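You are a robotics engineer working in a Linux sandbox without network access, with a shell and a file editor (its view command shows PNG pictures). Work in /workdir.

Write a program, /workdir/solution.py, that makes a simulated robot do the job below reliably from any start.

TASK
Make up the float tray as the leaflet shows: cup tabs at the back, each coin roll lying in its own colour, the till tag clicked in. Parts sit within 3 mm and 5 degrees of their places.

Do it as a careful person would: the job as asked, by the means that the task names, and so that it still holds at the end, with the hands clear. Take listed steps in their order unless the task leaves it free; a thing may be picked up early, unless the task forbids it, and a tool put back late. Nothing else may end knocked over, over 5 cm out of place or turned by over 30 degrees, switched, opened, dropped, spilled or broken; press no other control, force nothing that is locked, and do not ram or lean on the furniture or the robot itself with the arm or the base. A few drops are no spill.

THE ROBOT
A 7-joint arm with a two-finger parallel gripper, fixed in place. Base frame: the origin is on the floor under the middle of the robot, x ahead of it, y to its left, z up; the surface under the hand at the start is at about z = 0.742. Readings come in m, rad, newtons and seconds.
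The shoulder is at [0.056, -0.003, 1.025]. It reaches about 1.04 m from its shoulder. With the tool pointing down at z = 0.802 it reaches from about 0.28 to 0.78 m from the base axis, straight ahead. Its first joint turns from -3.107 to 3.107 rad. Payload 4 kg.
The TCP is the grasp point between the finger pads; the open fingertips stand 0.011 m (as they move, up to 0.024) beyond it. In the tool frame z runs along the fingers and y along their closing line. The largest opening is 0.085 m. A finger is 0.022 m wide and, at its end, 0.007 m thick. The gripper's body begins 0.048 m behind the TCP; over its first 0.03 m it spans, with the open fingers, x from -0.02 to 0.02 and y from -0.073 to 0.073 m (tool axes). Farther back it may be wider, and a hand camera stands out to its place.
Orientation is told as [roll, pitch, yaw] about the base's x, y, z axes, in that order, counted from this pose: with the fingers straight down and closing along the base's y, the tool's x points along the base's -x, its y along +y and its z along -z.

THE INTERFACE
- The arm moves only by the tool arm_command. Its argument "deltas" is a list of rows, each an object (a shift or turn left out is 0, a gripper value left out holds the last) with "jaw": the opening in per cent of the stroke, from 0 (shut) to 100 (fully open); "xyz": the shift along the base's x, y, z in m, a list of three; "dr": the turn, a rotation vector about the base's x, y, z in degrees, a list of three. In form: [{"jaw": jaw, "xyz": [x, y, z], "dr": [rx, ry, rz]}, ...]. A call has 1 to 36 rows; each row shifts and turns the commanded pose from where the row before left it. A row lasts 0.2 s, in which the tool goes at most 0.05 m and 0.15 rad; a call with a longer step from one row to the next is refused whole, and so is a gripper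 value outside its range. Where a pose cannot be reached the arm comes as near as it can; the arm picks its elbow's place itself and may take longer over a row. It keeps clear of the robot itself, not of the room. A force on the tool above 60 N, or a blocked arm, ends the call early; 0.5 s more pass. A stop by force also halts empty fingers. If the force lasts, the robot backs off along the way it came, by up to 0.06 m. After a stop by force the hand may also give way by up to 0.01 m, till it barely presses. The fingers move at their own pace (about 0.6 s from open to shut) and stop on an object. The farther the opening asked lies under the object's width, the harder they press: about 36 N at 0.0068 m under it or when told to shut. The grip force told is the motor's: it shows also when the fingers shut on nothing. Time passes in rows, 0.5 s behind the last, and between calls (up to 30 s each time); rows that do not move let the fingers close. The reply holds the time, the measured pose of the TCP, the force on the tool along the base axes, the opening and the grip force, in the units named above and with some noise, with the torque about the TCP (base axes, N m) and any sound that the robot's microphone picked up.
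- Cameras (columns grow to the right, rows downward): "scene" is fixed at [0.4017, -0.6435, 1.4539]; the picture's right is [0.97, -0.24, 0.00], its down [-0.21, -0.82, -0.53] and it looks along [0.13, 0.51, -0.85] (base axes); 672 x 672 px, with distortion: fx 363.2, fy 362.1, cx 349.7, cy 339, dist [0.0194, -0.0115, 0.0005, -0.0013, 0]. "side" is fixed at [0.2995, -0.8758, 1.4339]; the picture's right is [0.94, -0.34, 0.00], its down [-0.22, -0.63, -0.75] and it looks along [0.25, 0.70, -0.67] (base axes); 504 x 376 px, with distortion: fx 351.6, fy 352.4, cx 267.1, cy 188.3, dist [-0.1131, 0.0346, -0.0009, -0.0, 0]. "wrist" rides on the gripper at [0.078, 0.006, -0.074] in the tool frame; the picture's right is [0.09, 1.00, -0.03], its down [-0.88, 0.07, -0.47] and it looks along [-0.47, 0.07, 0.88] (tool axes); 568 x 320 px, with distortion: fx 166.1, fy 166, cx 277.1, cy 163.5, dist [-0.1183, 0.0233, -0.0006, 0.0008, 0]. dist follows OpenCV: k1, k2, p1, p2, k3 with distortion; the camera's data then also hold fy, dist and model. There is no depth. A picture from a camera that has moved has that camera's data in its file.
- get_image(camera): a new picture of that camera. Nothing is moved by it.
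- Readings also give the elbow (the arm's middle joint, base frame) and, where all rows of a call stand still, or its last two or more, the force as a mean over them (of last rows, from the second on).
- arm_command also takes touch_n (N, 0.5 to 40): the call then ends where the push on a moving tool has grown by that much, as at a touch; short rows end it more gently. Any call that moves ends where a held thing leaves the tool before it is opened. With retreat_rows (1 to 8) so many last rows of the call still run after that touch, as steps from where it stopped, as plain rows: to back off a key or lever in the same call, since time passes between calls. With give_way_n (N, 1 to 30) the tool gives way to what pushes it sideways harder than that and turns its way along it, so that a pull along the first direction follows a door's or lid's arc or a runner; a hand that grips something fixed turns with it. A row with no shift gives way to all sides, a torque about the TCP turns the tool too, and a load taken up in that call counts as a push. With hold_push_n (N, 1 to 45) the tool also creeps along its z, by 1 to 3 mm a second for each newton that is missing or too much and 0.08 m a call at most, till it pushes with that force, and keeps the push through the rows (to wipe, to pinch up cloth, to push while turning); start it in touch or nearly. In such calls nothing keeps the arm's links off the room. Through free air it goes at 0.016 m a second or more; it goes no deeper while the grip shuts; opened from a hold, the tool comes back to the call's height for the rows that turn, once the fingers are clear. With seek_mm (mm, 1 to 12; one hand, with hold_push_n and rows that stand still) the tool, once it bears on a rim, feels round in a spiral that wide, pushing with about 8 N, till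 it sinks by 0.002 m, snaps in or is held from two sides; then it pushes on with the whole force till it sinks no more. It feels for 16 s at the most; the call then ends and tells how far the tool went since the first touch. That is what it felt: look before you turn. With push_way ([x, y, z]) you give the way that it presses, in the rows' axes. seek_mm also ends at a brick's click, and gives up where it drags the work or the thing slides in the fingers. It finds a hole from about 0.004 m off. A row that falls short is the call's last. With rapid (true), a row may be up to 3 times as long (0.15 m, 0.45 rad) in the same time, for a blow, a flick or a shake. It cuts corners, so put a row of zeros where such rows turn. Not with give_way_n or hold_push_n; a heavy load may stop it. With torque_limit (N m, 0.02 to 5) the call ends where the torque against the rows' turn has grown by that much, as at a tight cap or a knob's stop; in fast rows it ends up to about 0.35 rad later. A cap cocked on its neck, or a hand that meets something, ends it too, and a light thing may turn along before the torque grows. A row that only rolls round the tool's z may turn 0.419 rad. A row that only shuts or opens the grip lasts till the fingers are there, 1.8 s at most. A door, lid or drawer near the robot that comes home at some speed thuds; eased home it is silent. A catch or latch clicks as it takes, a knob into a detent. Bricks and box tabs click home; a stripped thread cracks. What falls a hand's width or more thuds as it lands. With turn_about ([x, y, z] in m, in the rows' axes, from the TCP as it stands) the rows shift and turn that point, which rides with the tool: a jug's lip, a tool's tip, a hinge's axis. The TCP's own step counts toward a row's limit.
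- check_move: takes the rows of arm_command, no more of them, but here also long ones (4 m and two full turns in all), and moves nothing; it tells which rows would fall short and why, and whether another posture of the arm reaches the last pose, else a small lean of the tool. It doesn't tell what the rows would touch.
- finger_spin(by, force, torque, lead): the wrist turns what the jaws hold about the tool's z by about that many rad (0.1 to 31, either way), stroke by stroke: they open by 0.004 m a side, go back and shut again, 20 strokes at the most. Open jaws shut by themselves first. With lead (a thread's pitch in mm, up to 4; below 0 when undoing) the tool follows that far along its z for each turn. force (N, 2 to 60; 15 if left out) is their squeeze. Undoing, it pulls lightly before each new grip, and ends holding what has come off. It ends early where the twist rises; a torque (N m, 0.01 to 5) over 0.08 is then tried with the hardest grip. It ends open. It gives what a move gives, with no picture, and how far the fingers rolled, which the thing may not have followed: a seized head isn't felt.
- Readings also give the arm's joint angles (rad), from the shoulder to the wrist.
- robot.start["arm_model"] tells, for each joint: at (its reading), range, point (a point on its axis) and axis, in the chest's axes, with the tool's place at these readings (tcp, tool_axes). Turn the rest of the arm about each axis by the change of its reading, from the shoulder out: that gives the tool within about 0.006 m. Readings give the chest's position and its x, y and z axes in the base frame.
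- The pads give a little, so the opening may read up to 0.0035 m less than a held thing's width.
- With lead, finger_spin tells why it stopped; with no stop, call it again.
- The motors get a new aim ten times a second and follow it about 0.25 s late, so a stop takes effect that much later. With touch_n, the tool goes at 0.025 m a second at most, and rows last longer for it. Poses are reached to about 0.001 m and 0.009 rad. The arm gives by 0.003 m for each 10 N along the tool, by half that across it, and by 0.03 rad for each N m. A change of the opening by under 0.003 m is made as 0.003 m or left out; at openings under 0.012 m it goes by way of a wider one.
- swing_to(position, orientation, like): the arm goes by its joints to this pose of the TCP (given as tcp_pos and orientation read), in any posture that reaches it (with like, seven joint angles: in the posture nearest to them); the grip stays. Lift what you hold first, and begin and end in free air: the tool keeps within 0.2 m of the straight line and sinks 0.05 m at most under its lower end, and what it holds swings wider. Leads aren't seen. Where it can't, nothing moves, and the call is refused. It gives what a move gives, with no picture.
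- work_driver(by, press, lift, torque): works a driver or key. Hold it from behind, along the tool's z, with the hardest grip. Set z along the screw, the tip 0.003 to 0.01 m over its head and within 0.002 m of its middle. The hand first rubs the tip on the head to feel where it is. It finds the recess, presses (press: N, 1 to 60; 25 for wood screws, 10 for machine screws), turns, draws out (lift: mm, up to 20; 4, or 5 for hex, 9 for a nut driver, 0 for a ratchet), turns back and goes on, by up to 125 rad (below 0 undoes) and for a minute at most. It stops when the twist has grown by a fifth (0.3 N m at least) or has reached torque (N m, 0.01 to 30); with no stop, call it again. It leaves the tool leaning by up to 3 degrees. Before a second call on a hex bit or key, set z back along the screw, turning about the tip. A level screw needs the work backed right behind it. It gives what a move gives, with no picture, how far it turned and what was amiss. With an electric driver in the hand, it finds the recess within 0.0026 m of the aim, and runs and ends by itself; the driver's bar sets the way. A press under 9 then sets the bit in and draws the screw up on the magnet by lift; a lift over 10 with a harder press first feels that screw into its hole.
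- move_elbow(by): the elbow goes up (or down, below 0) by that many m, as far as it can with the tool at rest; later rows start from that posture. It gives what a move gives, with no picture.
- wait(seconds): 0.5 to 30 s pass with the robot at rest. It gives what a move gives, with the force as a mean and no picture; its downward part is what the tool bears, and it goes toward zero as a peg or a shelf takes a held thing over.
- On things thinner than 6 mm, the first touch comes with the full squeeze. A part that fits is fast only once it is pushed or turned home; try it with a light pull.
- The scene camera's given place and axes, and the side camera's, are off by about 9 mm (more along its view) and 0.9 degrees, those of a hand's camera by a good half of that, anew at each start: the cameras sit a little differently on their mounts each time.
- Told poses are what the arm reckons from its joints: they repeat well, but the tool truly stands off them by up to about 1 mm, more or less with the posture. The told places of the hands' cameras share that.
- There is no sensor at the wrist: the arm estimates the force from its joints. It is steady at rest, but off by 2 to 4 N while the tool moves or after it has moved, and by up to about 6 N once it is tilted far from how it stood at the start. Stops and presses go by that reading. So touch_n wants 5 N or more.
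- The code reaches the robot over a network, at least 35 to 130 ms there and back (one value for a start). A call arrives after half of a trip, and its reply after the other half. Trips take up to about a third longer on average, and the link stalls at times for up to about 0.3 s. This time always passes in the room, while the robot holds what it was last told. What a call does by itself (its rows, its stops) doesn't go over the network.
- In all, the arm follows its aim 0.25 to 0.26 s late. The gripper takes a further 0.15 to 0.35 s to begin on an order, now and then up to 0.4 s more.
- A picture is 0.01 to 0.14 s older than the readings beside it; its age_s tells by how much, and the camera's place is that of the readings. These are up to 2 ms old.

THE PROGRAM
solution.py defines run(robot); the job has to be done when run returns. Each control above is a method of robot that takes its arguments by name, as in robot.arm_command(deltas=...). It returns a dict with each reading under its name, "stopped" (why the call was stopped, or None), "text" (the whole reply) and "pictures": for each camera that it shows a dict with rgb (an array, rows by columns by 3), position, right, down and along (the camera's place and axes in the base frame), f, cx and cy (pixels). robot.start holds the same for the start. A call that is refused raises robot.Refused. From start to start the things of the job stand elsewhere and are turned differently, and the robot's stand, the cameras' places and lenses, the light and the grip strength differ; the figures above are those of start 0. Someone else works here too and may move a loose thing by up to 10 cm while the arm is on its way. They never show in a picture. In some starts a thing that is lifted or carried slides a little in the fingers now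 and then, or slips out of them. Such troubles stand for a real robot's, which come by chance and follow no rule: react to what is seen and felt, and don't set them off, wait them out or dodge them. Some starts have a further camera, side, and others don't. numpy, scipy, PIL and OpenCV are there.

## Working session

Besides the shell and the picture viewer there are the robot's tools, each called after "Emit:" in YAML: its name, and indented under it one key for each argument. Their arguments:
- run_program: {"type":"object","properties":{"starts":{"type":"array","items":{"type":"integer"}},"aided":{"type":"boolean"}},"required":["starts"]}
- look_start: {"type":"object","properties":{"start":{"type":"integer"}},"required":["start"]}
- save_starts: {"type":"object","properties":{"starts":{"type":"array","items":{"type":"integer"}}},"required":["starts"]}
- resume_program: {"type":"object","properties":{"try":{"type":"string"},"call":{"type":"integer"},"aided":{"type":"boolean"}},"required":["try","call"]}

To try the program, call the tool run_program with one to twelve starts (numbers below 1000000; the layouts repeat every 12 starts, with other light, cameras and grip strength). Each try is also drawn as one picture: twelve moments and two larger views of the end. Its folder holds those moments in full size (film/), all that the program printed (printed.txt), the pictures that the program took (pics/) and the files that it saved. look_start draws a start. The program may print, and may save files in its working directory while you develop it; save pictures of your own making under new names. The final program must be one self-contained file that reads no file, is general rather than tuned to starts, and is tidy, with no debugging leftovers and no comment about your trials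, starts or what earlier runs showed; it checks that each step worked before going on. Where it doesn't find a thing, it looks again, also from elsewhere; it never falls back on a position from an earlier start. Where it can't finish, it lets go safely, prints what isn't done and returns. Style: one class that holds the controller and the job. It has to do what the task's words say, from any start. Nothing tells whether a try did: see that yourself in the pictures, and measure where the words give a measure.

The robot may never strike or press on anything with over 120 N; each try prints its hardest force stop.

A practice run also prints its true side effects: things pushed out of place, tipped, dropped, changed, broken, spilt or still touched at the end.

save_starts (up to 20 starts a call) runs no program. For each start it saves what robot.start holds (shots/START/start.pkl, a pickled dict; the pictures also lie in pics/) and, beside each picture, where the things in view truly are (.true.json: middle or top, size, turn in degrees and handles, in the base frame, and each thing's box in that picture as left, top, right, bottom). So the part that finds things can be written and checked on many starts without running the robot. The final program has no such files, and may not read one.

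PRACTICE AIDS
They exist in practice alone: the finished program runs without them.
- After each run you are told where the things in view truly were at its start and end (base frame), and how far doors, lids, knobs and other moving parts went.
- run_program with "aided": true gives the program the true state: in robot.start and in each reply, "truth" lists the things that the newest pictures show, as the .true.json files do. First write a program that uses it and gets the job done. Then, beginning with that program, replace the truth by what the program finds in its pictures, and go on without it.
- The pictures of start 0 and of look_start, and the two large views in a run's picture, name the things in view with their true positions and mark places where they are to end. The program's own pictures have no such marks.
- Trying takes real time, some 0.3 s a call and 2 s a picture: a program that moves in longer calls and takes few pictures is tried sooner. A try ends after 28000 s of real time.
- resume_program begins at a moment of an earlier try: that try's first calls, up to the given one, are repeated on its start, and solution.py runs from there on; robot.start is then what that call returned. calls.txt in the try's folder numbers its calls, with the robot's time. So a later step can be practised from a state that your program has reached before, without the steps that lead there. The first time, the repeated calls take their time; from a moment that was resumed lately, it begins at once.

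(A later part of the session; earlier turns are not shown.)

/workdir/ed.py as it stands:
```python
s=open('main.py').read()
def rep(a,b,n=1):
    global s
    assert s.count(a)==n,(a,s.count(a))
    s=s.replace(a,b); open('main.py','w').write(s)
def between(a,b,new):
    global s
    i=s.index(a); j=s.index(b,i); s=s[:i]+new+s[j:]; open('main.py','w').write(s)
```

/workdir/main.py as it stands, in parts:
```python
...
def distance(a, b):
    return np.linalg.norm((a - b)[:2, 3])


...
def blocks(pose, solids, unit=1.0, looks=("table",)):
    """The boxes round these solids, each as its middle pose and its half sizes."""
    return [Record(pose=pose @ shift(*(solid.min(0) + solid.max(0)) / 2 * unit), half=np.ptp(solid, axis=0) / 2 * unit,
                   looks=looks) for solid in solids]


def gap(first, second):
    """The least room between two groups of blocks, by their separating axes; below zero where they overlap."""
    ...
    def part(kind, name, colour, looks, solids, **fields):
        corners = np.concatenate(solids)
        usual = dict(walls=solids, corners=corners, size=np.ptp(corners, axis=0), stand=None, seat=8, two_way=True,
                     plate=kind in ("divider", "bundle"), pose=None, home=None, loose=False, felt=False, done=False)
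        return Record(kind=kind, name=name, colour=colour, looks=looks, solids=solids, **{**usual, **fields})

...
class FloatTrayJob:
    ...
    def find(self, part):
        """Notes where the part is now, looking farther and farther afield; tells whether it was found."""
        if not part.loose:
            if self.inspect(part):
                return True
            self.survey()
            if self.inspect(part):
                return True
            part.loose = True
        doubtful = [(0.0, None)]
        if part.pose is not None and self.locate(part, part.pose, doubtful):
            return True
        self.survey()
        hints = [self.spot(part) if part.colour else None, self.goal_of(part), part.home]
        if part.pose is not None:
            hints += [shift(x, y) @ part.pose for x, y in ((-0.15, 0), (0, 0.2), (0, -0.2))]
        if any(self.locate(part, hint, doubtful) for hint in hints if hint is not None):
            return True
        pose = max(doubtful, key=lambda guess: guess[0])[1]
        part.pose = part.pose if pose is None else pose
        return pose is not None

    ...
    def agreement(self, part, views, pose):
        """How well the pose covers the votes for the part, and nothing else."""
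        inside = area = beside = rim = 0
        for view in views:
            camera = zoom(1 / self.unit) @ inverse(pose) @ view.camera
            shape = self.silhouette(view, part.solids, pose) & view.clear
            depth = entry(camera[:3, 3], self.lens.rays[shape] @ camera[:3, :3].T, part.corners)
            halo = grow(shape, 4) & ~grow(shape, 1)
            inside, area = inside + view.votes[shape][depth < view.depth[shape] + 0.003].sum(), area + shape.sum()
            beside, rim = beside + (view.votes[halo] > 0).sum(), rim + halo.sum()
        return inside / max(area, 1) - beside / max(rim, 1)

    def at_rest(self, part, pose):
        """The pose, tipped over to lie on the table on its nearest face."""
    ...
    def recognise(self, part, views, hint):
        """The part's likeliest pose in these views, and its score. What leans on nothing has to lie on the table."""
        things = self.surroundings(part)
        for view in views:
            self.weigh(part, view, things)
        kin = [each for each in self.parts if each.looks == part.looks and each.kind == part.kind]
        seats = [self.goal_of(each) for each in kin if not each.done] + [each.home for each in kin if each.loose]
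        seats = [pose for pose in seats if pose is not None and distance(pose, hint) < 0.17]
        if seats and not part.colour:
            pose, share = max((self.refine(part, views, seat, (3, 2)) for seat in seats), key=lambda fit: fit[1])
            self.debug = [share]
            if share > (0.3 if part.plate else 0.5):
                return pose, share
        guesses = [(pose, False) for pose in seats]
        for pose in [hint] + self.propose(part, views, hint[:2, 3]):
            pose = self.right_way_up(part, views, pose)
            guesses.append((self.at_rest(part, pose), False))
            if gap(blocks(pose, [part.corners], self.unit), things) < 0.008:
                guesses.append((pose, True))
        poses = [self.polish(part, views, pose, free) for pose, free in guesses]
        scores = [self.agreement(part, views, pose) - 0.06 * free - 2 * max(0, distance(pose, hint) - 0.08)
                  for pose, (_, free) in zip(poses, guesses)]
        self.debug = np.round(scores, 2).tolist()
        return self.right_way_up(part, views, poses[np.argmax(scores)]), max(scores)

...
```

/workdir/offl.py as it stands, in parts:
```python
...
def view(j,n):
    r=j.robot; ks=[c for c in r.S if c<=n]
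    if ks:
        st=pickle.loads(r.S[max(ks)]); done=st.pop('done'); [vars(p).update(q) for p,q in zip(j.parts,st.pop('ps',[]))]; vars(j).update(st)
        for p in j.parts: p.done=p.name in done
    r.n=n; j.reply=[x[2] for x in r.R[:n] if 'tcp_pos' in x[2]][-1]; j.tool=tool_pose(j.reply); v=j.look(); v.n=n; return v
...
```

```bash
cd /workdir && sed -n 1130,1560p main.py
```

```text
        self.debug = np.round(scores, 2).tolist()
        return self.right_way_up(part, views, poses[np.argmax(scores)]), max(scores)

    def locate(self, part, hint, doubtful):
        """Looks at a spot from several sides; tells whether the part lies thereabouts, and notes its pose.

        Poses that are not sure enough are added to doubtful with their scores.
        """
        for near in (0.05, 0.09):
            if part.kind == "roll" and distance(hint, self.goal_of(part)) < 0.08 and self.see_seat(part):
                return True
            views = [self.look_down(*pulled_in(shift(x, y) @ hint, 0.36, 0.68)[:2, 3], height, bearing(hint) / 2, lean)
                     for x, y, height, lean in RING]
            if distance(hint, self.tray) < 0.15 and not self.follow_tray(views[0]):
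                self.refind_tray()
            pose, score = self.recognise(part, views, hint)
            if score > 0.08 and distance(pose, hint) < near:
                part.pose = pose
                return not self.near_seat(part) or self.see_seat(part) or part.kind != "roll"
            doubtful.append((score, pose))
            if score < -0.3:
                break
            hint = pose
        return False

    # ------------------------------------------------------------ choosing a grip

    def usual_grips(self, part):
        """Grips by the first handle, leaning in the plane of the pads.

        The tool goes in at entry and shuts at final, both in the part's frame. Between the two, the lower finger
        raises a plate that lies aslant or flat.
        """
        point, axis, width = part.handles[0]
        width, height, depth = np.multiply([width, part.size[2], part.size[2] - point[2]], self.unit)
        up = np.copysign(1, part.pose[2, 1])
        foot = shift(y=-up * width / 2)
        swings = [swing for swing in (0, 0.25, 0.5, 0.8) if swing <= part.plate * np.arcsin(min(1, abs(part.pose[2, 1])))]
        for side, lean, swing in product((0, np.pi), LEANS, swings):
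            tool = (shift(*np.multiply(point, self.unit)) @ shift(z=0.006 * abs(lean) * (part.kind != "roll"))
                    @ CLOSING[axis] @ turn(z=side) @ turn(y=lean) @ shift(z=FINGERTIP) @ DOWN)
            raised = foot @ turn(x=-up * swing) @ inverse(foot)
            for spare in (0.009 if part.kind == "roll" else 0.013, 0.005):
                opening = max(0.013, (width + spare / 2 + depth * np.sin(swing)) / np.cos(swing) + spare / 2)
                edge = apply(foot, [0, 0, height])
                under = edge - apply(raised, edge - [0, up * (opening - width - spare) / 2 * (swing > 0), 0])
                yield Record(entry=shift(*under) @ raised @ tool, final=raised @ tool, held=inverse(tool), width=width,
                             opening=opening, shut=0, effort=abs(lean) + 2 * swing ** 2 + 0.5 * (spare < 0.006))

    def other_grips(self, part):
        """Grips by the other handles, gentle and never deeper than the part's underside."""
        lowest = apply(part.pose, part.corners * self.unit)[:, 2].min() + 0.0005
        for rank, (point, axis, width) in enumerate(part.handles[1:]):
            width *= self.unit
            for side, lean in product((0, np.pi), np.radians(np.arange(0, 360, 15))):
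                tool = (part.pose @ shift(*np.multiply(point, self.unit)) @ CLOSING[axis] @ turn(z=side) @ turn(y=lean)
                        @ shift(z=fingertip(width) - 0.007) @ DOWN)
                tips = apply(tool, [[-0.011, 0, fingertip(width)], [0.011, 0, fingertip(width)]])[:, 2].min()
                tool = inverse(part.pose) @ shift(z=max(0, lowest - tips)) @ tool
                for spare in (0.013, 0.006):
                    yield Record(entry=tool, final=tool, held=inverse(tool), width=width, shut=width - 0.004,
                                 opening=np.clip(width + spare, 0.013, WIDE_OPEN), effort=0.15 * rank + 0.5 * (spare < 0.01))

    def strain(self, tool, opening, things):
        """How awkward a tool pose is; infinite if the arm cannot take it or the hand has no room there."""
        tilt = np.arccos(np.clip(-tool[2, 2], -1, 1))
        wrist = tool @ shift(z=-HAND_LENGTH)
        if tilt > 1.15 or wrist_twist(tool) > 2.85 - tilt / 2 or wrist[0, 3] > max(0.70, tool[0, 3] + 0.02):
            return np.inf
        if not (within_reach(tool) and within_reach(shift(z=0.035) @ tool) and wrist_bend(tool) < 1.9):
            return np.inf
        room = gap(hand(tool, opening), things)
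        return np.inf if room < -0.003 else tilt ** 2 + 0.1 * wrist_twist(tool) ** 2 + 400 * max(0, 0.0005 - room)

    def find_table_edge(self):
        """The table's front edge to the right of the robot, as a pose whose x runs in over the table, or None."""
        if self.table_edge is None:
            view = self.look_down(0.20, -0.48, 0.24, -1.3, 0.1)
            top = resembles(view, ("table",)) & ~grow(abs(cv2.Laplacian(cv2.blur(view.val, (3, 3)), -1)) > 0.03, 1)
            step = [(0, 20, -110, 110, 1.0), (-20, 0, -110, 110, -1.0)]
            score, pose = self.scan(view, [(top, 0, step)], (0.04, 0.36, -0.60, -0.36), 0.002, np.radians(np.arange(-30, 30, 2)))
            strip = [box(0, 50, -100, 100, -0.01, 0)]
            unlike = np.linalg.norm(view.rgb - np.median(view.rgb[self.silhouette(view, strip, pose)], 0), axis=2)
            sight = self.sight(view, strip, -np.minimum(unlike, 0.15), pose, ~top)
            x, _, hits = align([sight], [0.004, 1e-5, 1e-5, 1e-5, 1e-5, 0.02], [6, 4, 3])
            self.debug = score
            self.table_edge = pose @ nudge(x) if score > 0.25 and hits > 12 else None
        return self.table_edge

    def rests(self, part, things):
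        """Poses from which the part is easier to take: a plate jutting over the table's edge, the others upright."""
        if part.plate:
            if self.find_table_edge() is None:
                return []
            inward = shift(x=0.8 * part.size[2] * self.unit - 0.006)
            return [self.at_rest(part, self.table_edge @ inward @ turn(y=-np.pi / 2) @ turn(z=k * np.pi / 2)) for k in (1, -1)]
        homes = [each.home[:2, 3] for each in self.parts if each.kind == "cup" and each.home is not None]
        spots = [shift(*(a + b) / 2, self.table) for a, b in combinations_with_replacement(homes + [self.tray[:2, 3] - [0.15, 0]], 2)]
        spot = max(spots, key=lambda spot: min(0.1, gap(blocks(spot, [slab(0.001, 0.001, 0, 0.1)]), things))
                   - 0.2 * abs(distance(spot, shift(*SHOULDER)) - 0.56))
        faces = FACES[:1] if part.pose[2, 2] > -0.6 else FACES[1:5]
        return [self.at_rest(part, spot @ turn(z=yaw) @ face) for yaw in np.radians(np.arange(0, 360, 30)) for face in faces]

    def obstacles(self, part):
        top = shift(0.1, 0, self.table) if self.table_edge is None else self.table_edge
        return self.surroundings(part) + blocks(top, [box(0, 1, -2, 2, -0.05, 0)])

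    def plan(self, part):
        """The easiest grip, with the rest that it takes the part to if not to the tray; None if there is none."""
        things = self.obstacles(part)
        beside = things + blocks(part.pose, part.walls, self.unit)
        options = []
        for grip in self.usual_grips(part):
            effort = grip.effort + self.strain(part.pose @ grip.entry, grip.opening, beside if part.loose else things[-1:])
            if effort < min([np.inf] + [option[0] for option in options]):
                effort += self.strain(self.placing_pose(part, grip.held), grip.width, things if part.loose else things[-1:])
                options.append((effort, grip, None))
        if not any(option[0] < 1.6 + part.plate for option in options):
            grips = [(grip.effort + self.strain(part.pose @ grip.entry, grip.opening, beside), grip) for grip in self.other_grips(part)]
            for (effort, grip), rest in product(sorted(grips, key=lambda each: each[0])[:40], self.rests(part, things[:-1])):
                effort += 1.5 + self.strain(rest @ inverse(grip.held), grip.opening, things) + 0.1 * abs(heading(rest))
                options.append((effort, grip, rest))
        effort, grip, rest = min(options, key=lambda option: option[0], default=(np.inf, None, None))
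        self.debug = effort
        return Record(**vars(grip), rest=rest) if effort < np.inf else None

    # ------------------------------------------------------------ handling parts

    def holds(self, part):
        return max(0.0008, part.grip.width - 0.006) < self.reply["gripper_width"] < part.grip.width + 0.004

    def pick(self, part, grip):
        """Takes the part and notes its pose in the tool's frame; tells whether it is held."""
        depth = FINGERTIP - apply(inverse(grip.entry), part.corners * self.unit)[:, 2].min()
        back = min(depth, 0.04) + 0.012
        if not self.travel(part.pose @ grip.entry @ shift(z=-back), grip.opening):
            return False
        if not part.loose:
            view = self.look()
            (latest, share), (joint, joint_share) = (self.refine(part, views + [view], part.pose, (3, 2)) for views in ([], part.views))
            if share < 0.3 or joint_share < 0.7 * share:
                return False
            part.pose = joint
        entry, final = part.pose @ grip.entry, part.pose @ grip.final
        self.settle(entry @ shift(z=0.006 - back))
        self.go(entry, step=0.003, touch_n=7)
        if (inverse(entry) @ self.tool)[2, 3] > -0.003:
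            if not np.allclose(entry, final):
                self.go(final, step=0.004)
            part.grip, part.loose, part.felt, part.done = grip, True, False, False
            self.jaws(grip.shut)
            if self.holds(part):
                off = inverse(self.tool) @ final
                part.held = shift(off[0, 3], 0, off[2, 3]) @ turn(y=rotvec(off)[1]) @ grip.held
                self.carrying = part
                self.go(shift(z=0.03) @ self.aim, step=0.008)
                return True
            self.jaws(grip.opening)
        self.go(self.aim @ shift(z=-back), step=0.01)
        return False

    def let_go(self, spare):
        self.carrying = None
        self.jaws(max(0.013, self.reply["gripper_width"] + spare))
        self.go(self.aim @ shift(z=-0.03), step=0.006)

    def set_down(self, part, rest):
        """Puts the held part down by feel."""
        tool = rest @ inverse(part.held)
        if self.travel(shift(z=0.025) @ tool):
            self.settle(shift(z=0.022) @ tool)
        if self.go(at_height(self.aim, tool[2, 3] - 0.001), step=0.003, touch_n=7) or (self.tool - tool)[2, 3] < 0.004:
            part.pose = at_height(part.pose, rest[2, 3])
        self.let_go(part.grip.opening - part.grip.width)

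    def measure_divider(self, part):
        """Finds the far end of the held divider against the dark tray."""
        part.held = part.held @ turn(z=np.pi * (part.held[0, 0] < 0))
        over = self.aim
        along = np.arange(20, 150, 0.25)
        for back in (0.055, 0.10, 0.015):
            self.go(over @ part.held @ shift(x=-back) @ inverse(part.held))
            view = self.look()
            to_camera = inverse(view.camera) @ view.tool @ part.held @ zoom(self.unit)
            lines = np.array([[[x, y, part.size[2]] for x in along] for y in (-0.7, 0, 0.7, -8, 8)])
            light = sample(np.where(self.lens.sharp, view.val, 1), project(self.lens, apply(to_camera, lines)))
            edge, flanks = light[:3].mean(0), light[3:].min(0)
            ends = np.flatnonzero((edge < (np.percentile(edge, 85) + np.percentile(flanks, 20)) / 2))
            if len(ends) and ends[0] > 16 and flanks[ends[0] - 16] < 0.55:
                part.held = part.held @ shift(x=(along[ends[0]] - part.size[0] / 2) * self.unit)
                break
        self.debug = part.held
        return view

    def check_hold(self, part, view):
        """Corrects the part's pose in the hand by this view."""
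        pivot = inverse(part.held) @ shift(z=FINGERTIP - 0.006)
        sight = self.part_sight(part, view, view.tool @ part.held, pivot)
        spread = [0.003, 0.0005, 0.002, 0.004, 0.04, 0.004] if part.colour else [0.0005, 0.0005, 1e-4, 1e-4, 1e-3, 0.004]
        x, share, hits = align([sight], spread, [8, 5, 3, 2])
        if share > 0.4 and hits > 15:
            part.held = part.held @ pivot @ nudge(x * [1, 0, 1, 1, 1, 1]) @ inverse(pivot)

    def placing_pose(self, part, held):
        goal = self.goal_of(part)
        ways = [goal, goal @ turn(z=np.pi)] if part.two_way else [goal]
        pose = min((way @ inverse(held) for way in ways), key=wrist_twist)
        if part.kind == "roll":
            # only the thin tips of the fingers fit between a roll and its cup
            tips = apply(pose, [[-0.011, 0, FINGERTIP], [0.011, 0, FINGERTIP]])[:, 2].min()
            pose = shift(z=self.table + CUP_RIM * self.unit - 0.004 - tips) @ pose
        return pose

    def press_home(self, part):
        """Presses down; on the tag harder each time, till the click is heard."""
        rest = [{"xyz": [0, 0, 0]}] * 8
        for force in (12, 25, 42) if part.kind == "tag" else (12,):
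            self.note(self.robot.arm_command(deltas=rest, hold_push_n=force, push_way=[0, 0, -1]))
            if self.clicked:
                break
        self.note(self.robot.arm_command(deltas=rest, hold_push_n=2, push_way=[0, 0, -1]))
        self.aim = self.tool.copy()

    def lower_in(self, part, rise, aside):
        """Lowers the part by feel, taking up the arm's error on the last stretch; returns how far it fell short."""
        pose = aside @ self.placing_pose(part, part.held)
        self.settle(shift(z=rise) @ pose)
        if self.go(shift(z=0.007) @ pose, step=0.003, touch_n=7):
            if part.kind == "roll":
                view = self.look()
                part.held = inverse(view.tool) @ self.between_bands(part, view, view.tool @ part.held)[0]
                pose = aside @ self.placing_pose(part, part.held)
            if part.colour:
                self.aim = self.tool.copy()
            self.go(shift(z=0 if part.colour else -0.002) @ pose, step=0.002, touch_n=7)
        return (self.tool - pose)[2, 3]

    def place(self, part):
        """Carries the held part to the tray and sets it in; tells whether it went in, and holds on to it if not."""
        rise, entered = np.multiply(LOWERING[part.kind], self.unit)
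        self.travel(shift(z=rise) @ self.placing_pose(part, part.held), stay_high=True)
        for attempt, (dx, dy) in enumerate([(0, 0), (0, 0), (1.5, 0), (-1.5, 0), (0, 1.5), (0, -1.5), (3.5, 0), (-3.5, 0)]):
            if part.kind == "divider":
                self.go(shift(z=rise + 0.01) @ self.placing_pose(part, part.held))
            view = self.measure_divider(part) if part.kind == "divider" else self.look()
            if part.kind != "roll":
                self.check_hold(part, view)
            if attempt == 1 or (attempt == 0 and self.tray_shift(view) is None):
                self.refind_tray()
                self.travel(shift(z=rise) @ self.placing_pose(part, part.held), stay_high=True)
            self.clicked = False
            short = self.lower_in(part, rise, shift(*apply(turn(z=heading(self.aim)), [dx * MM, dy * MM, 0])))
            if short < entered:
                if part.kind == "tag":
                    self.press_home(part)
                part.felt = self.clicked if part.kind == "tag" else short < 0.002
                self.let_go(0.0014 if part.kind == "roll" else 0.003)
                return True
            self.go(shift(z=rise + 0.02 - short) @ self.aim, step=0.01)
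        return False

    def put_finger_on(self, top, rise=0.012):
        """Brings the shut fingertips down on a spot till they touch; tells whether they came near it."""
        tips = min((top @ turn(z=side) @ DOWN for side in (0, np.pi)), key=wrist_twist)
        tips[:3, :3] = lean_to_reach(shift(z=0.06) @ tips)[:3, :3]
        tool = tips @ shift(z=-FINGERTIP)
        if not self.travel(shift(z=rise + 0.008) @ tool, opening=0):
            return False
        self.settle(shift(z=rise) @ tool)
        self.go(shift(z=-0.003) @ tool, step=0.001, touch_n=5)
        return True

    def top_of(self, part):
        return part.pose @ shift(z=part.size[2] * self.unit)

    def press_in(self, part):
        """Presses on a part that shows in its place; tells by the click or the fingers' height whether it is home."""
        self.clicked = False
        if not self.put_finger_on(self.top_of(part), 0.03):
            return False
        self.press_home(part)
        part.pose = at_height(part.pose, apply(self.tool, [0, 0, FINGERTIP])[2] - part.size[2] * self.unit)
        self.debug = self.misfit(part)[0]
        return self.clicked or self.misfit(part)[0][2] < 0.0025

    def slide(self, top, way, angle=0.0, step=0.001):
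        """Moves and turns a thing under the shut fingertips."""
        if self.put_finger_on(top):
            self.go(shift(*way) @ self.aim @ turn(z=-angle), step=step, hold_push_n=5)
            self.aim = self.tool.copy()
            self.go(shift(z=0.012) @ self.aim, step=0.002)

    def drag_clear(self, part):
        """Draws a part that cannot be gripped to where it has more room and is nearer."""
        things = self.surroundings(part)
        middle = apply(part.pose, [0, 0, part.size[2] / 2 * self.unit])

        def merit(way):
            room = sum(min(0.04, gap(blocks(shift(*way * k) @ part.pose, part.walls, self.unit), things)) for k in (0.4, 1))
            return room - 0.3 * abs(distance(shift(*middle + way), shift(*SHOULDER)) - 0.55)

        way = max((apply(turn(z=angle), [0.04, 0, 0]) for angle in np.radians(np.arange(0, 360, 20))), key=merit)
        above = apply(zoom(1 / self.unit) @ inverse(part.pose), middle + [0, 0, 0.2])
        drop = min(0.2, *(entry(above, -part.pose[2, :3], wall) * self.unit for wall in part.walls))
        self.slide(shift(*middle + [0, 0, 0.2 - drop]) @ turn(z=heading(part.pose)), way, step=0.003)

    # ------------------------------------------------------------ the job

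    def misfit(self, part):
        """How far the part is shifted and turned from its place."""
        off = inverse(self.goal_of(part)) @ part.pose
        return off[:3, 3], rotvec(off @ turn(z=np.pi * (part.two_way and off[0, 0] < 0)))

    def near_seat(self, part):
        offset, angles = self.misfit(part)
        play = {"bundle": (0.025, 0.007, 0.005), "roll": (0.016, 0.012, 0.008), "tag": (0.005, 0.005, 0.012)}
        return all(abs(offset) < play.get(part.kind, 0.005)) and all(abs(angles) < (0.3 if part.kind == "roll" else 0.15))

    def see_seat(self, part):
        """Looks down on the part's place in the tray; tells whether the part shows there, and notes its pose."""
        goal = self.goal_of(part)
        view = self.look_down(*apply(goal, [0.05 if part.kind == "tag" else 0.01, 0, 0])[:2], 0.2, heading(goal))
        self.follow_tray(view)
        pose, share = self.refine(part, [view], self.goal_of(part), (8, 5, 3, 2))
        self.debug = (inverse(self.goal_of(part)) @ pose, share)
        if part.kind == "roll":
            pose, plain = self.between_bands(part, view, pose)
            self.debug = (inverse(self.goal_of(part)) @ pose, share, plain)
            share *= plain > 0.12
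        if share > 0.33:
            part.pose = pose
        return share > 0.33

    def sits_true(self, part, tolerance):
        offset, angles = self.misfit(part)
        worst = max(np.linalg.norm(offset[:2] + side * self.cup_offset(part)) for side in (0.5, -0.5))
        return not part.colour or (worst < tolerance and abs(angles[2]) < 28 * tolerance)

    def work_on(self, part, tolerance):
        """Does the next thing that a part of known pose needs; tells whether its pose is still known afterwards."""
        if self.near_seat(part):
            if not part.felt:
                part.felt = part.kind in ("cup", "roll") or self.press_in(part)
            part.done = part.felt and self.sits_true(part, tolerance)
            if part.done:
                return True
            if part.kind == "roll":
                # a thing that partly rolls goes less far than the finger on its top
                offset, angles = self.misfit(part)
                x, y = (self.tray[:3, :2] * offset[:2]).T
                self.slide(shift(*y / 4) @ self.top_of(part), -1.2 * x - 1.5 * y, -angles[2] * (abs(angles[2]) > 0.04))
                return self.see_seat(part)
        grip, source = self.plan(part), part.pose
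        if grip is None:
            part.loose = True
            self.drag_clear(part)
        elif self.pick(part, grip):
            if grip.rest is None and self.place(part):
                return (part.kind == "tag" and part.felt) or self.see_seat(part)
            self.set_down(part, grip.rest if grip.rest is not None else self.way_back(part, source))
        return False

    def way_back(self, part, source):
        """Where a part that would not go in can be put down."""
        things = self.obstacles(part)
        rests = [part.home @ turn(z=side) for side in (0, np.pi)] if part.stand is not None and part.home is not None else self.rests(part, things[:-1])
        return min(rests, key=lambda rest: self.strain(rest @ inverse(part.held), part.grip.width, things[-1:]), default=source)

    def fit(self, part, known):
        """Works on a part till it sits in its place, or cannot be found, or the tries are used up."""
        for attempt in range(12):
            if part.done or self.reply["t"] > PATIENCE or not (known or self.find(part)):
                return
            try:
                known = self.work_on(part, 0.0018 + 0.00008 * attempt)
            except self.Slipped:
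                known = False

    def review(self, parts):
        """Looks again at fitted parts, and puts right those that have been knocked since."""
        for part in parts:
            if part.done and part.colour:
                seen = self.see_seat(part)
                part.done = seen and self.sits_true(part, 0.0026)
                self.fit(part, seen)

    def make_up_tray(self):
        self.take_posture()
        if not any(self.calibrate(spot) for spot in SURVEY):
            print("The float tray was not found.")
            return
        dividers, bundles, cups, rolls, tag = ([part for part in self.parts if part.kind == kind]
                                               for kind in ("divider", "bundle", "cup", "roll", "tag"))
        for step in (dividers, bundles, cups[:3], cups[3:], rolls, tag):
            if step[0] is not bundles[0] and step[0] is not cups[3]:
                self.survey()
            slips = self.slips
            for part in step + step:
                self.fit(part, False)
            self.review(rolls if step is tag and self.slips > slips else step)
            if not all(part.done for part in step):
                return

    def clear_hand(self):
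        """Puts down whatever is still held and lifts the hand away."""
        with suppress(self.Slipped, self.robot.Refused):
            if self.carrying:
                self.set_down(self.carrying, self.way_back(self.carrying, self.carrying.home))
        with suppress(self.Slipped, self.robot.Refused):
            self.go(lean_to_reach(at_height(self.aim, max(self.aim[2, 3], self.table + 0.2))))

    def run(self):
        try:
            self.make_up_tray()
        except Exception as trouble:
            print(f"Stopped early: {trouble!r}")
        self.clear_hand()
        missing = [part.name for part in self.parts if not part.done]
        print("Not done: " + ", ".join(missing) if missing else "The float tray is made up.")


def run(robot):
    FloatTrayJob(robot).run()
```

```bash
cd /workdir && cat mk.sh dev.py cfg.py sm.sh && cat trec.py && cat tloc.py | head -60 && nproc
```

```text
cat main.py dev.py $@ > solution.py && python3 -c "import solution"


# ======== DEV WRAPPER ========
import pickle as _pk, time as _tm, traceback as _tb
import warnings as _w; _w.filterwarnings('ignore', 'Gimbal')
_LOG = []; _REC = []; _ST = dict(depth=0, pic=0, call=0, t=0, ov={}, views={})
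def _f(a):
    if isinstance(a, np.ndarray) and a.shape == (4, 4):
        b = a @ DOWN if a[2, 2] < -0.3 else a
        e = Rotation.from_matrix(b[:3, :3]).as_euler('xyz', degrees=True)
        return '<%.1f %.1f %.1f|%.1f %.1f %.1f>' % (*a[:3, 3] * 1000, *e)
    if isinstance(a, np.ndarray): return np.array2string(a, precision=4, suppress_small=True, max_line_width=300) if a.size < 16 else 'arr'
    if isinstance(a, Record): return getattr(a, 'name', None) or ('v%s' % a.n if hasattr(a, 'n') else 'v%s' % getattr(a.view, 'n', '?') if hasattr(a, 'view') else '{' + ' '.join(k + '=' + _f(v) for k, v in vars(a).items()) + '}')
    if isinstance(a, (list, tuple)): return '[' + ' '.join(map(_f, a[:8])) + ']'
    if isinstance(a, (float, np.floating)): return '%.4g' % a
    return str(a)
def _log(s): _LOG.append('%4d %6.1f ' % (_ST['call'], _ST['t']) + ' ' * _ST['depth'] + s)
class _Robot:
    def __init__(s, r): s._r = r; s.start = r.start; s.Refused = r.Refused; _REC.append(('start', {}, r.start))
    def __getattr__(s, name):
        def call(**kw):
            if _ST['call'] == globals().get('_CAP', 1300) and not _ST.get('capped'): _ST['capped'] = 1; raise KeyboardInterrupt('cap')
            rep = getattr(s._r, name)(**kw); _ST['call'] += 1; _ST['t'] = rep.get('t', _ST['t'])
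            _REC.append((name, kw, {**rep, 'pictures': {c: {k: v for k, v in p.items() if k != 'rgb'} for c, p in rep['pictures'].items()}}))
            g = {k: v for k, v in kw.items() if k != 'deltas'}
            tr = rep.get('truth')
            if tr: _ST.setdefault('truth', {}).update({e['name']: e for e in (tr['things'] if isinstance(tr, dict) and 'things' in tr else tr)})
            known = ('t', 'tcp_pos', 'orientation', 'contact_force', 'wrist_torque', 'gripper_width', 'grip_force', 'joint angles', 'elbow', 'chest position', 'chest axes', "joints allow a turn about the tool's z of", 'taken')
            extra = [l for l in rep['text'].split('\n') if l.split(':')[0] not in known]
            if name != 'get_image' and (g or extra or rep['stopped'] or len(kw.get('deltas', [])) == 1):
                _log('* %s %s p=%s F=%s w=%s g=%s %s' % (name[:5], _f(list(g.values())), rep.get('tcp_pos'), rep.get('contact_force'), rep.get('gripper_width'), rep.get('grip_force'), ('!! ' + ' / '.join(extra)) if extra else ''))
            return rep
        return call
def _save(self): _ST['views'][_ST['call']] = _pk.dumps({k: v for k, v in vars(self).items() if k in ('told_mount', 'mount_error', 'table', 'table_colour', 'unit', 'tray', 'table_edge')} | dict(done=[p.name for p in self.parts if p.done], ps=[{k: getattr(p, k) for k in ('pose', 'home', 'loose')} for p in self.parts]))
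def _wrap(cls, name):
    fn = getattr(cls, name)
    def w(self, *a, **k):
        _ST['depth'] += 1
        try: r = fn(self, *a, **k)
        except FloatTrayJob.Slipped:
            _log('SLIPPED in %s(%s) %s' % (name, ' '.join(map(_f, a)), _f(getattr(a[0], 'pose', '')) if a else '')); _save(self); raise
        except Exception:
            if name == 'make_up_tray': _log(_tb.format_exc())
            raise
        finally: _ST['depth'] -= 1
        if name in ('look', 'look_fixed'):
            if r is not None: r.n = _ST['call']
            return r
        d = self.__dict__.pop('debug', None)
        if name == 'recognise' and r is not None:
            for v in a[1]: _ST['ov'].setdefault(v.n, {})['rec'] = (outline(v.lens, a[0].solids, inverse(v.camera) @ r[0] @ zoom(self.unit), 5)[1], None)
        _log('%s(%s) -> %s %s' % (name, ' '.join(map(_f, a)), _f(r), '' if d is None else 'DBG ' + _f(d)))
        if name in ('fit', 'calibrate', 'pick', 'survey', 'work_on', 'locate'): _save(self)
        if name == 'calibrate': _log('CAL tray %s unit %.4f mount %s f %.0f' % (_f(self.tray), self.unit * 1000, _f(self.mount_error), self.lens.f[0]))
        return r
    setattr(cls, name, w)
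_QUIET = 'Slipped __init__ note go settle travel jaws hand_mask look_down sight silhouette scan goal_of pattern part_sight grasp_of holds placing_pose run free_level keep_elbow_up surroundings weigh votes_at propose agreement at_rest polish right_way_up usual_grips other_grips strain obstacles misfit near_seat rests move_tray cup_offset sits_true slot_dividers take_stock'.split()
for _n, _v in list(vars(FloatTrayJob).items()):
    if callable(_v) and _n not in _QUIET + globals().get('_MORE', []): _wrap(FloatTrayJob, _n)
_align = align
def align(sights, spread, reaches):
    r = _align(sights, spread, reaches)
    if list(reaches) == [5, 3, 2] and len(sights) > 1: return r
    _log('  align %s x=%s share=%.2f n=%d' % (_f(sights), np.array2string(r[0] * 1000, precision=1, suppress_small=True, max_line_width=300), r[1], r[2]))
    for s in sights:
        if hasattr(s.view, 'n'):
            _ST['ov'].setdefault(s.view.n, {})[(len(s.solids), len(s.solids[0]), round(float(np.ptp(s.solids[0][:, 0]))))] = (outline(s.view.lens, s.solids, s.place(r[0]), 5)[1], find_edges(s, s.place(r[0]), 2)[1])
    return r
_NAMES = dict(purple='two pound', red='one pound', yellow='fifty pence', green='twenty pence', blue='ten pence', orange='two pence', teal='five pound note', brown='ten pound note', violet='twenty pound note', pink='gift')
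def _audit(job):
    if 'truth' not in _ST or type(job.robot._r).__name__ == 'Replay': return
    _ST['truth'] = {}
    job.robot.get_image(camera='scene'); job.look_down(*apply(job.tray, [0.03, -0.16, 0])[:2], 0.16, heading(job.tray), 0.0)
    T = _ST['truth']; tray = job.tray.copy(); tray[:2, 3] = T['float tray']['centre'][:2]; tray = tray @ shift(x=7.5 * job.unit); out = []
    for p in job.parts:
        if p.colour:
            e = [v for k, v in T.items() if k.startswith(_NAMES[p.colour]) and p.kind in k]
            if e:
                d = (apply(inverse(tray), e[0]['centre']) - (np.array(p.goal) + [0, 0, p.size[2] / 2]) * job.unit) * 1000
                y = (e[0]['yaw'] - np.degrees(heading(tray)) + 45) % 90 - 45
                out.append('%s%s %.1f %.1f %.0f y%.0f%s' % (p.colour[:3], p.kind[0].upper(), *d, y, ' !!!' if np.hypot(*d[:2]) > 2.9 or abs(y) > 4 or abs(d[2]) > 4.5 else ''))
    _log('AUDIT tray off %s | ' % _f((tray - job.tray)[:2, 3] * 1000) + ' | '.join(out))
def run(robot):
    rb = _Robot(robot)
    if '_STATE' in globals():
        st = rb.wait(seconds=0.5); rb.start = {**st, 'pictures': rb.get_image(camera='wrist')['pictures']}
    job = FloatTrayJob(rb); _ST['job'] = job
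    if '_STATE' in globals():
        st = _pk.loads(_STATE); done = st.pop('done'); [vars(p).update(q) for p, q in zip(job.parts, st.pop('ps', []))]; vars(job).update(st)
        for p in job.parts: p.done = p.name in done
    try: globals().get('_experiment', FloatTrayJob.run)(job)
    except BaseException: _log(_tb.format_exc()); print(_tb.format_exc()[-200:])
    try: _audit(job)
    except Exception: _log(_tb.format_exc())
    _log('cpu %.0f' % _tm.process_time())
    open('log.txt', 'w').write('\n'.join(_LOG) + '\n')
    _pk.dump(_ST['ov'], open('ov.pkl', 'wb')); _pk.dump(_ST['views'], open('state.pkl', 'wb'))
    if type(robot).__name__ != 'Replay': _pk.dump(_REC, open('rec.pkl', 'wb'))
_SEED=2; _KINDS=dict(divider=0.6,bundle=0.6,cup=1,roll=1,tag=0.6); _ROWS=(7,20); _CAP=1100
#!/bin/sh
# sm.sh NNN: summary of all starts of a run
for d in runs/$1_*; do echo "== $d $(tail -1 $d/printed.txt | cut -c1-90)"; grep -E "INJECT|SLIPPED in work_on|Error|Interrupt|drag_clear\(|set_down\(|place.*False" $d/log.txt | sed -E -e 's/ +/ /g' -e 's/^ ?([0-9]+) [0-9.]+/\1/' -e 's/SLIPPED in work_on\(([a-z0-9 ]+) 0.*/slip:\1/' -e 's/INJECT.*/INJ/' -e 's/ <.*//' -e 's/ ->.*//' | head -40 | tr '\n' ';'; echo; grep AUDIT $d/log.txt | tr '|' '\n' | grep -E '!!!|AUDIT' | head -6 | tr '\n' '|'; echo; done
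# trec.py run:call ... re-runs recognise offline
import sys,time,re,warnings; warnings.simplefilter('ignore')
from tloc import *
def one(a):
    run,n=a; j=job(run); c,l=min(calls(j,'recognise('),key=lambda x:abs(x[0]-n))
    name=re.search(r'recognise\((\w+ \w+)',l)[1]; vs=[view(j,int(k)) for k in re.findall(r'v(\d+)',l.split('<')[0])]
    h=[float(x) for x in re.findall(r'-?[\d.]+',l.split('<')[1].split('>')[0])]
    hint=shift(*np.array(h[:3])/1000); hint[:3,:3]=Rotation.from_euler('xyz',h[3:],degrees=True).as_matrix()
    p=j.P[name]; t=time.time(); pose,sc=j.recognise(p,vs,hint)
    return '%s:%d %s %s %.2f (%.0fs)'%(run,c,name,f(shift(z=-j.table)@pose),sc,time.time()-t),[tile(j,p,vs[i],pose,'%s:%d %.2f'%(run,c,sc)) for i in (1,3)]
if __name__=='__main__':
    L=[(a.split(':')[0],int(n)) for a in sys.argv[1:] for n in a.split(':')[1].split(',')]
    R=Pool(2).map(one,L,1); print('\n'.join(r[0] for r in R)); save(sum((r[1] for r in R),[]),min(10,2*len(R)))
import sys,time,re,warnings; warnings.simplefilter('ignore')
from offl import *
from multiprocessing import Pool
cv2.setNumThreads(1)
def f(a):
    e=Rotation.from_matrix(a[:3,:3]).as_euler('xyz',degrees=True); return '<%.0f %.0f %.0f|%.0f %.0f %.0f>'%(*a[:3,3]*1000,*e)
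def tile(j,p,v,pose,txt,R=None):
    im=cv2.resize(np.clip(v.rgb*0.8,0,1)**0.8,None,fx=2,fy=2,interpolation=cv2.INTER_CUBIC)
    px=outline(v.lens,p.solids,inverse(v.camera)@pose@zoom(j.unit),4)[1]*2+.5
    for q in px: cv2.circle(im,(int(round(q[0])),int(round(q[1]))),1,(1,1,0) if p.colour!='yellow' else (0,1,1),-1)
    c=(px.min(0)+px.max(0))/2; r=int(max(np.ptp(px,axis=0))/2+22)
    t=cv2.resize(cv2.getRectSubPix(im,(2*r,2*r),tuple(map(float,c))),(150,150),interpolation=cv2.INTER_AREA)
    cv2.putText(t,txt,(2,10),0,.35,(1,0,0),1); return t
def one(a):
    s,k=a
    j=job(f'011_{s}'); D=pickle.load(open(j.robot.d+'/drops.pkl','rb')); d=D[k]
    c=f'{j.robot.d}/stock.pkl'
    if not os.path.exists(c):
        j.overview=[view(j,n) for n in D[0]['overview']]; j.take_stock(); pickle.dump([(p.pose,p.home) for p in j.parts],open(c,'wb'))
    for p,(a,b) in zip(j.parts,pickle.load(open(c,'rb'))): p.pose,p.home=a,b
    vs=[view(j,n) for n in d['views']]
    homes=[p.home for p in j.parts[:3]]
    for p in j.parts[:3]:
        L=calls(j,' pick('+p.name)
        xy=np.array([float(x) for x in L[0][1].split('<')[1].split()[:2]])/1000 if L else homes[0][:2,3]
        p.home=p.pose=homes.pop(int(np.argmin([np.linalg.norm(h[:2,3]-xy) for h in homes])))
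    for p in j.parts:
        p.done=p.name in d['done']
        if p.done: p.pose=j.goal_of(p); p.loose=True
        elif p.name in [x['name'] for x in D[:k+1]]: p.pose=None; p.loose=True
    p=j.P[d['name']]; t=time.time(); j.follow_tray(vs[0]); pose=j.recognise(p,vs,d['at'])[0]; sc=j.debug
    if os.environ.get('M'):
        out=[]
        for v in [vs[int(i)] for i in os.environ['M']]:
            c=tuple(map(float,project(v.lens,apply(inverse(v.camera),[*d['at'][:2,3],j.table+.02])))); r=int(v.lens.f[0]*.6)
            for im in (np.clip(v.rgb*.75,0,1),np.dstack([(v.votes+1)/2]*3)): out.append(cv2.resize(cv2.getRectSubPix(np.float32(im),(2*r,2*r),c),(160,160)))
        cv2.putText(out[0],'%d,%d'%(s,k),(2,12),0,.45,(1,0,0),1)
        return str(sc)+'\n'+' '.join(f(shift(z=-j.table)@q@shift(z=p.size[2]/2*j.unit)) for q in j.propose(p,vs,d['at'][:2,3])[:5]),out
    q=pose if pose is not None else at_height(d['at'],j.table)
    return '%d,%d %s %s ctr %s best %.2f(%d) %s'%(s,k,p.name,pose is not None and f(shift(z=-j.table)@pose),np.round(apply(q,[0,0,p.size[2]/2*j.unit]),3),max(sc),np.argmax(sc),getattr(j,'shares','')),[tile(j,p,vs[i],q,'%d,%d %.2f'%(s,k,max(sc))) for i in ((3,) if os.environ.get('ONE') else (0,3))]
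if __name__=='__main__':
    L=[(s,k) for s in range(12) for k,d in enumerate(pickle.load(open(f'runs/011_start{s}/drops.pkl','rb'))) if (any(w in d['name'] for w in sys.argv[1:]) or f'{s},{k}' in sys.argv) and (s,k) not in ((0,3),(0,4))]
    R=Pool(os.cpu_count()).map(one,L,1)
    print('\n'.join(r[0] for r in R)); save(sum((r[1] for r in R),[]),10 if os.environ.get('M') else min(12,2*len(R)))
2
```

```bash
cd /workdir && cp main.py main_v2.py && python3 - <<'E'
from ed import *
rep('''            guesses.append((self.at_rest(part, pose), False))
            if gap(blocks(pose, [part.corners], self.unit), things) < 0.008:
                guesses.append((pose, True))
''','''            rest = self.at_rest(part, pose)
            room = gap(blocks(rest, [0.6 * part.corners + 0.4 * part.corners.mean(0)], self.unit), things) > 0
            if room:
                guesses.append((rest, False))
            if not room or gap(blocks(pose, [part.corners], self.unit), things) < 0.008:
                guesses.append((pose, True))
''')
E
sh mk.sh; export OMP_NUM_THREADS=1; timeout 550 python3 trec.py 014_3:77,88,178,316 015_10:139,150,187,211,469,503
```

```text
014_3:77 divider 2 <529 -226 18|-5 14 -2> 0.01 (3s)
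014_3:88 divider 2 <483 -286 7|-89 -6 78> -0.10 (4s)
014_3:178 divider 2 <629 23 -4|-89 -0 95> -0.06 (3s)
014_3:316 divider 2 <489 -383 2|-90 -0 89> -0.08 (3s)
015_10:139 divider 2 <493 -227 8|24 7 20> -0.04 (3s)
015_10:150 divider 2 <495 -220 2|24 0 13> -0.07 (3s)
015_10:187 divider 2 <492 -221 13|-30 11 -165> -0.02 (3s)
015_10:211 divider 2 <491 -221 11|44 3 16> -0.10 (4s)
015_10:469 divider 2 <500 -253 2|-89 -2 97> -0.15 (3s)
015_10:503 divider 2 <547 -246 25|-41 -4 -166> 0.02 (3s)
```

```bash
cd /workdir && export OMP_NUM_THREADS=1; cp main_v2.py main.py && sh mk.sh && ONE=1 timeout 280 python3 tloc.py tag divider bundle | sed -E 's/ctr \[[^]]*\]//' > /tmp/a.txt; python3 - <<'E'
from ed import *
rep('''        """How well the pose covers the votes for the part, and nothing else."""''','''        """How well the pose covers the votes for the part, and nothing else; what would be hidden counts against it."""''')
rep('''            inside, area = inside + view.votes[shape][depth < view.depth[shape] + 0.003].sum(), area + shape.sum()
''','''            votes = np.where(depth < view.depth[shape] + 0.003, view.votes[shape], -0.2)
            inside, area = inside + votes.sum(), area + shape.sum()
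''')
E
sh mk.sh;  timeout 100 python3 trec.py 014_3:77,88,178,316 015_10:139,150,187,211,469,503; ONE=1 timeout 200 python3 tloc.py tag divider bundle | sed -E 's/ctr \[[^]]*\]//' > /tmp/b.txt; paste /tmp/a.txt <(sed -E 's/^[^<]*//' /tmp/b.txt)
```

```text
014_3:77 divider 2 <535 -222 0|-0 -0 -3> -0.08 (4s)
014_3:88 divider 2 <536 -225 0|0 -0 1> -0.17 (4s)
014_3:178 divider 2 <629 23 -4|-89 -0 95> -0.26 (4s)
014_3:316 divider 2 <489 -383 2|-90 -0 89> -0.22 (4s)
015_10:139 divider 2 <493 -227 8|24 7 20> -0.12 (4s)
015_10:150 divider 2 <495 -220 2|24 0 13> -0.14 (4s)
015_10:187 divider 2 <492 -221 13|-30 11 -165> -0.07 (4s)
015_10:211 divider 2 <491 -221 11|44 3 16> -0.17 (4s)
015_10:469 divider 2 <501 -253 2|-90 0 97> -0.28 (4s)
015_10:503 divider 2 <547 -246 25|-41 -4 -166> 0.01 (4s)
0,0 divider 2 <489 -318 2|-90 -0 -20>  best 0.59(5) 	<489 -318 2|-90 -0 -20>  best 0.54(5) 
1,0 teal bundle <507 -364 8|0 -0 -11>  best 0.15(0) 	<507 -364 8|0 -0 -11>  best 0.13(0) 
2,0 pink bundle <542 -300 5|0 0 -15>  best 0.36(0) 	<542 -300 5|0 0 -15>  best 0.30(0) 
2,4 till tag <494 -89 20|-53 6 -7>  best 0.15(17) 	<494 -89 20|-53 6 -7>  best 0.13(17) 
3,0 divider 1 <473 -325 9|0 0 -0>  best 0.38(0) 	<473 -325 9|0 0 -0>  best 0.38(0) 
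3,3 till tag <665 -251 4|-82 -90 0>  best 0.56(4) 	<665 -251 4|-82 -90 0>  best 0.55(7) 
4,0 pink bundle <554 -353 30|90 -0 -172>  best 0.38(11) 	<554 -353 30|90 -0 -172>  best 0.38(11) 
4,2 till tag <699 -363 0|0 -0 19>  best 0.13(11) 	<699 -363 0|0 -0 19>  best 0.12(11) 
5,0 teal bundle <567 -135 5|-0 -0 -0>  best 0.37(0) 	<567 -135 5|-0 -0 -0>  best 0.32(0) 
5,2 till tag <641 -388 19|90 0 -135>  best 0.19(4) 	<641 -388 19|90 0 -135>  best 0.18(4) 
6,0 divider 1 <499 -277 -0|0 0 171>  best -0.07(11) 	<493 -292 18|39 -2 164>  best -0.14(16) 
6,1 till tag <652 -168 4|90 90 0>  best 0.21(3) 	<652 -168 4|90 90 0>  best 0.15(3) 
7,0 divider 2 <513 -429 8|-0 -0 -20>  best 0.66(0) 	<513 -429 8|-0 -0 -20>  best 0.66(0) 
7,4 till tag <508 -492 49|-180 -0 -122>  best -0.19(4) 	<508 -492 49|-180 -0 -122>  best -0.36(6) 
8,0 brown bundle <587 -86 4|-0 -0 3>  best 0.30(0) 	<587 -86 4|-0 -0 3>  best 0.24(0) 
8,4 till tag <623 -295 13|-93 -39 153>  best 0.72(10) 	<623 -295 13|-93 -39 153>  best 0.70(10) 
9,0 divider 2 <537 -233 27|6 -14 165>  best 0.35(9) 	<537 -233 27|6 -14 165>  best 0.34(9) 
9,4 till tag <492 -484 12|-10 7 85>  best 0.05(16) 	<492 -484 12|-10 7 85>  best 0.02(16) 
10,0 divider 1 <505 -294 8|-0 0 15>  best 0.58(0) 	<505 -294 8|-0 0 15>  best 0.58(0) 
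10,3 till tag <696 -169 4|16 90 146>  best 0.57(4) 	<696 -169 4|16 90 146>  best 0.56(4) 
11,0 brown bundle <560 -163 5|-0 0 14>  best 0.25(0) 	<560 -163 5|-0 0 14>  best 0.19(0) 
11,4 till tag <675 -534 4|125 -90 0>  best 0.63(4) 	<675 -534 4|125 -90 0>  best 0.62(4) 
```

```bash
cd /workdir && export OMP_NUM_THREADS=1; python3 - <<'E'
from ed import *
rep("doubtful = [(0.0, None)]","doubtful = [(-0.18, None)]")
rep("if score > 0.08 and distance(pose, hint) < near:","if score > 0.06 and distance(pose, hint) < near:")
rep("            if score < -0.3:\n","            if score < -0.33:\n")
E
sh mk.sh; ONE=1 timeout 400 python3 tloc.py cup roll | sed -E 's/ctr \[[^]]*\]//'; awk 'length>120{print FILENAME": "FNR": "length}' main.py | wc -l; grep -c self.debug main.py
```

```text
0,1 yellow cup <625 -68 32|-0 -25 69>  best 0.29(55) 
0,2 purple roll <652 -15 13|-0 1 -22>  best -0.20(12) 
1,1 green cup <431 189 -0|0 -0 97>  best 0.87(3) 
1,2 yellow roll <526 -24 26|120 90 0>  best 0.02(7) 
1,3 green roll <691 238 8|-0 0 3>  best 0.27(0) 
2,1 green cup <575 -26 15|-0 -17 -15>  best 0.64(51) 
2,2 purple roll <660 -60 27|-95 90 0>  best -0.05(6) 
2,3 blue roll <551 -88 8|0 -0 -15>  best -0.01(0) 
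3,1 green cup <521 129 5|0 -0 4>  best 0.63(0) 
3,2 blue roll <525 68 8|0 -0 3>  best -0.02(0) 
4,1 red roll <570 25 7|0 0 17>  best 0.38(0) 
5,1 red roll <611 -20 8|0 0 0>  best -0.01(0) 
7,1 blue cup <524 187 -0|0 -0 123>  best 0.60(3) 
7,2 red roll <596 11 28|72 90 0>  best -0.01(0) 
7,3 blue roll <755 273 8|0 -0 -1>  best 0.46(0) 
8,1 red cup <546 157 30|29 -34 -4>  best 0.60(59) 
8,2 purple roll <714 376 7|0 0 -2>  best 0.31(0) 
8,3 red roll <623 40 7|0 0 1>  best 0.36(0) 
9,1 orange cup <547 -17 34|0 29 75>  best 0.54(58) 
9,2 red roll <773 114 11|0 2 -1>  best 0.12(17) 
9,3 green roll <669 62 -0|0 0 175>  best 0.41(2) 
10,1 blue cup <442 206 38|-0 85 159>  best 0.58(11) 
10,2 orange roll <719 239 0|-0 0 6>  best -0.35(1) 
11,1 blue cup <537 164 -0|-0 -0 3>  best 0.91(2) 
11,2 red roll <567 -11 8|0 0 15>  best -0.01(0) 
11,3 green roll <515 50 49|-0 30 -1>  best 0.40(13) 
32
12
```

```bash
cd /workdir && cp main.py main_dbg.py && sed -i '/self\.debug = /d' main.py && awk 'length>120{print FNR": "$0}' main.py; python3 -m pyflakes main.py 2>&1 | head; python3 - <<'E'
import re,ast
s=open('main.py').read(); t=ast.parse(s)
names=[n.name for n in ast.walk(t) if isinstance(n,ast.FunctionDef)]+[x.id for n in t.body if isinstance(n,ast.Assign) for tt in n.targets for x in ast.walk(tt) if isinstance(x,ast.Name)]
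print([n for n in names if len(re.findall(r'\b'+n+r'\b',s))<2])
attrs=set(re.findall(r'self\.(\w+) =',s)); print([a for a in attrs if len(re.findall(r'self\.'+a+r'\b',s))<3])
for f in ast.walk(t):
    if isinstance(f,ast.FunctionDef):
        st={n.id for n in ast.walk(f) if isinstance(n,ast.Name) and isinstance(n.ctx,ast.Store)}|{a.arg for a in f.args.args}; ld={n.id for n in ast.walk(f) if isinstance(n,ast.Name) and isinstance(n.ctx,ast.Load)}
        u=st-ld-{'_'}
        if u: print(f.name,u)
E
```

```text
187:     axes = np.concatenate([sides, np.cross(a[..., :3, None, :], b[..., None, :3, :]).reshape(*a.shape[:2], 9, 3)], 2) + 1e-9
263:     parts = [part("divider", f"divider {i + 1}", None, ("white", "cream", "pale pink", "pale violet"), [slab(159, 3, 0, 46)],
266:     parts += [part("bundle", f"{colour} bundle", colour, (colour, f"pale {colour}", "cream"), [slab(length, 14, 0, top)],
277:                    handles=[((0, 0, width / 2 - 4), "y", width), *(((x, 0, width / 2), "y", width) for x in (0, 15, -15)),
281:                       goal=(-91.3, 57, 5.5), handles=[((0, 0, 33), "y", 36), ((0, 0, 30), "y", 36), ((0, 0, 30), "x", 8)]))
616:             self.note(self.robot.swing_to(position=position, orientation=[0, 0, np.pi], like=[0, 0.3, 0, 1.6, 0, 1.25, 0]))
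626:             self.hand_masks[opening] = np.any([entry(mount[:3, 3], rays, np.concatenate([piece - 0.0022, piece + 0.0022]))
627:                                                < np.inf for piece in gripper(opening) + [slab(0.04, 0.15, -0.2, -0.048)]], 0)
693:                            place=lambda x, pose=pose: inverse(view.camera) @ pose @ nudge(x) @ zoom(self.unit * (1 + x[6])))
786:             flanks = [(-45, 45, 4, 14, 0.25), (-45, 45, -14, -4, 0.25), (47, 60, -14, 14, -0.3), (-60, -47, -14, 14, -0.3)]
817:             shares = [resembles(each, looks)[area].mean() for each, area in zip(self.overview, areas) if area.sum() > 30]
825:         bundles = [part.pose for part in self.parts if part.kind == "bundle" and not part.loose and part.pose is not None]
861:             return self.sight(view, part.solids, np.minimum(pale / np.percentile(pale[crest], 30), 1), pose, pivot=pivot)
1052:             if all(distance(pose, other) > 0.015 or abs(np.diag(inverse(other) @ pose)).min() < 0.95 for other in leaning):
1099:                 patch = box(4 * x, 4.1 * x, -16, 16, 29, 45) if part.kind == "tag" else box(18 * y, 60 * y, 7 * y, 7.1 * y, 5, 60)
1162:         swings = [swing for swing in (0, 0.25, 0.5, 0.8) if swing <= part.plate * np.arcsin(min(1, abs(part.pose[2, 1])))]
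1186:                                  opening=np.clip(width + spare, 0.013, WIDE_OPEN), effort=0.15 * rank + 0.5 * (spare < 0.01))
1205:             score, pose = self.scan(view, [(top, 0, step)], (0.04, 0.36, -0.60, -0.36), 0.002, np.radians(np.arange(-30, 30, 2)))
1219:             return [self.at_rest(part, self.table_edge @ inward @ turn(y=-np.pi / 2) @ turn(z=k * np.pi / 2)) for k in (1, -1)]
1221:         spots = [shift(*(a + b) / 2, self.table) for a, b in combinations_with_replacement(homes + [self.tray[:2, 3] - [0.15, 0]], 2)]
1225:         return [self.at_rest(part, spot @ turn(z=yaw) @ face) for yaw in np.radians(np.arange(0, 360, 30)) for face in faces]
1237:             effort = grip.effort + self.strain(part.pose @ grip.entry, grip.opening, beside if part.loose else things[-1:])
1239:                 effort += self.strain(self.placing_pose(part, grip.held), grip.width, things if part.loose else things[-1:])
1242:             grips = [(grip.effort + self.strain(part.pose @ grip.entry, grip.opening, beside), grip) for grip in self.other_grips(part)]
1243:             for (effort, grip), rest in product(sorted(grips, key=lambda each: each[0])[:40], self.rests(part, things[:-1])):
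1262:             (latest, share), (joint, joint_share) = (self.refine(part, views + [view], part.pose, (3, 2)) for views in ([], part.views))
1320:         spread = [0.003, 0.0005, 0.002, 0.004, 0.04, 0.004] if part.colour else [0.0005, 0.0005, 1e-4, 1e-4, 1e-3, 0.004]
1363:         for attempt, (dx, dy) in enumerate([(0, 0), (0, 0), (1.5, 0), (-1.5, 0), (0, 1.5), (0, -1.5), (3.5, 0), (-3.5, 0)]):
1419:             room = sum(min(0.04, gap(blocks(shift(*way * k) @ part.pose, part.walls, self.unit), things)) for k in (0.4, 1))
1437:         return all(abs(offset) < play.get(part.kind, 0.005)) and all(abs(angles) < (0.3 if part.kind == "roll" else 0.15))
1484:         rests = [part.home @ turn(z=side) for side in (0, np.pi)] if part.stand is not None and part.home is not None else self.rests(part, things[:-1])
1485:         return min(rests, key=lambda rest: self.strain(rest @ inverse(part.held), part.grip.width, things[-1:]), default=source)
python3.13: No module named pyflakes
['__init__']
['sidesteps']
strain {'self'}
pick {'latest'}
```

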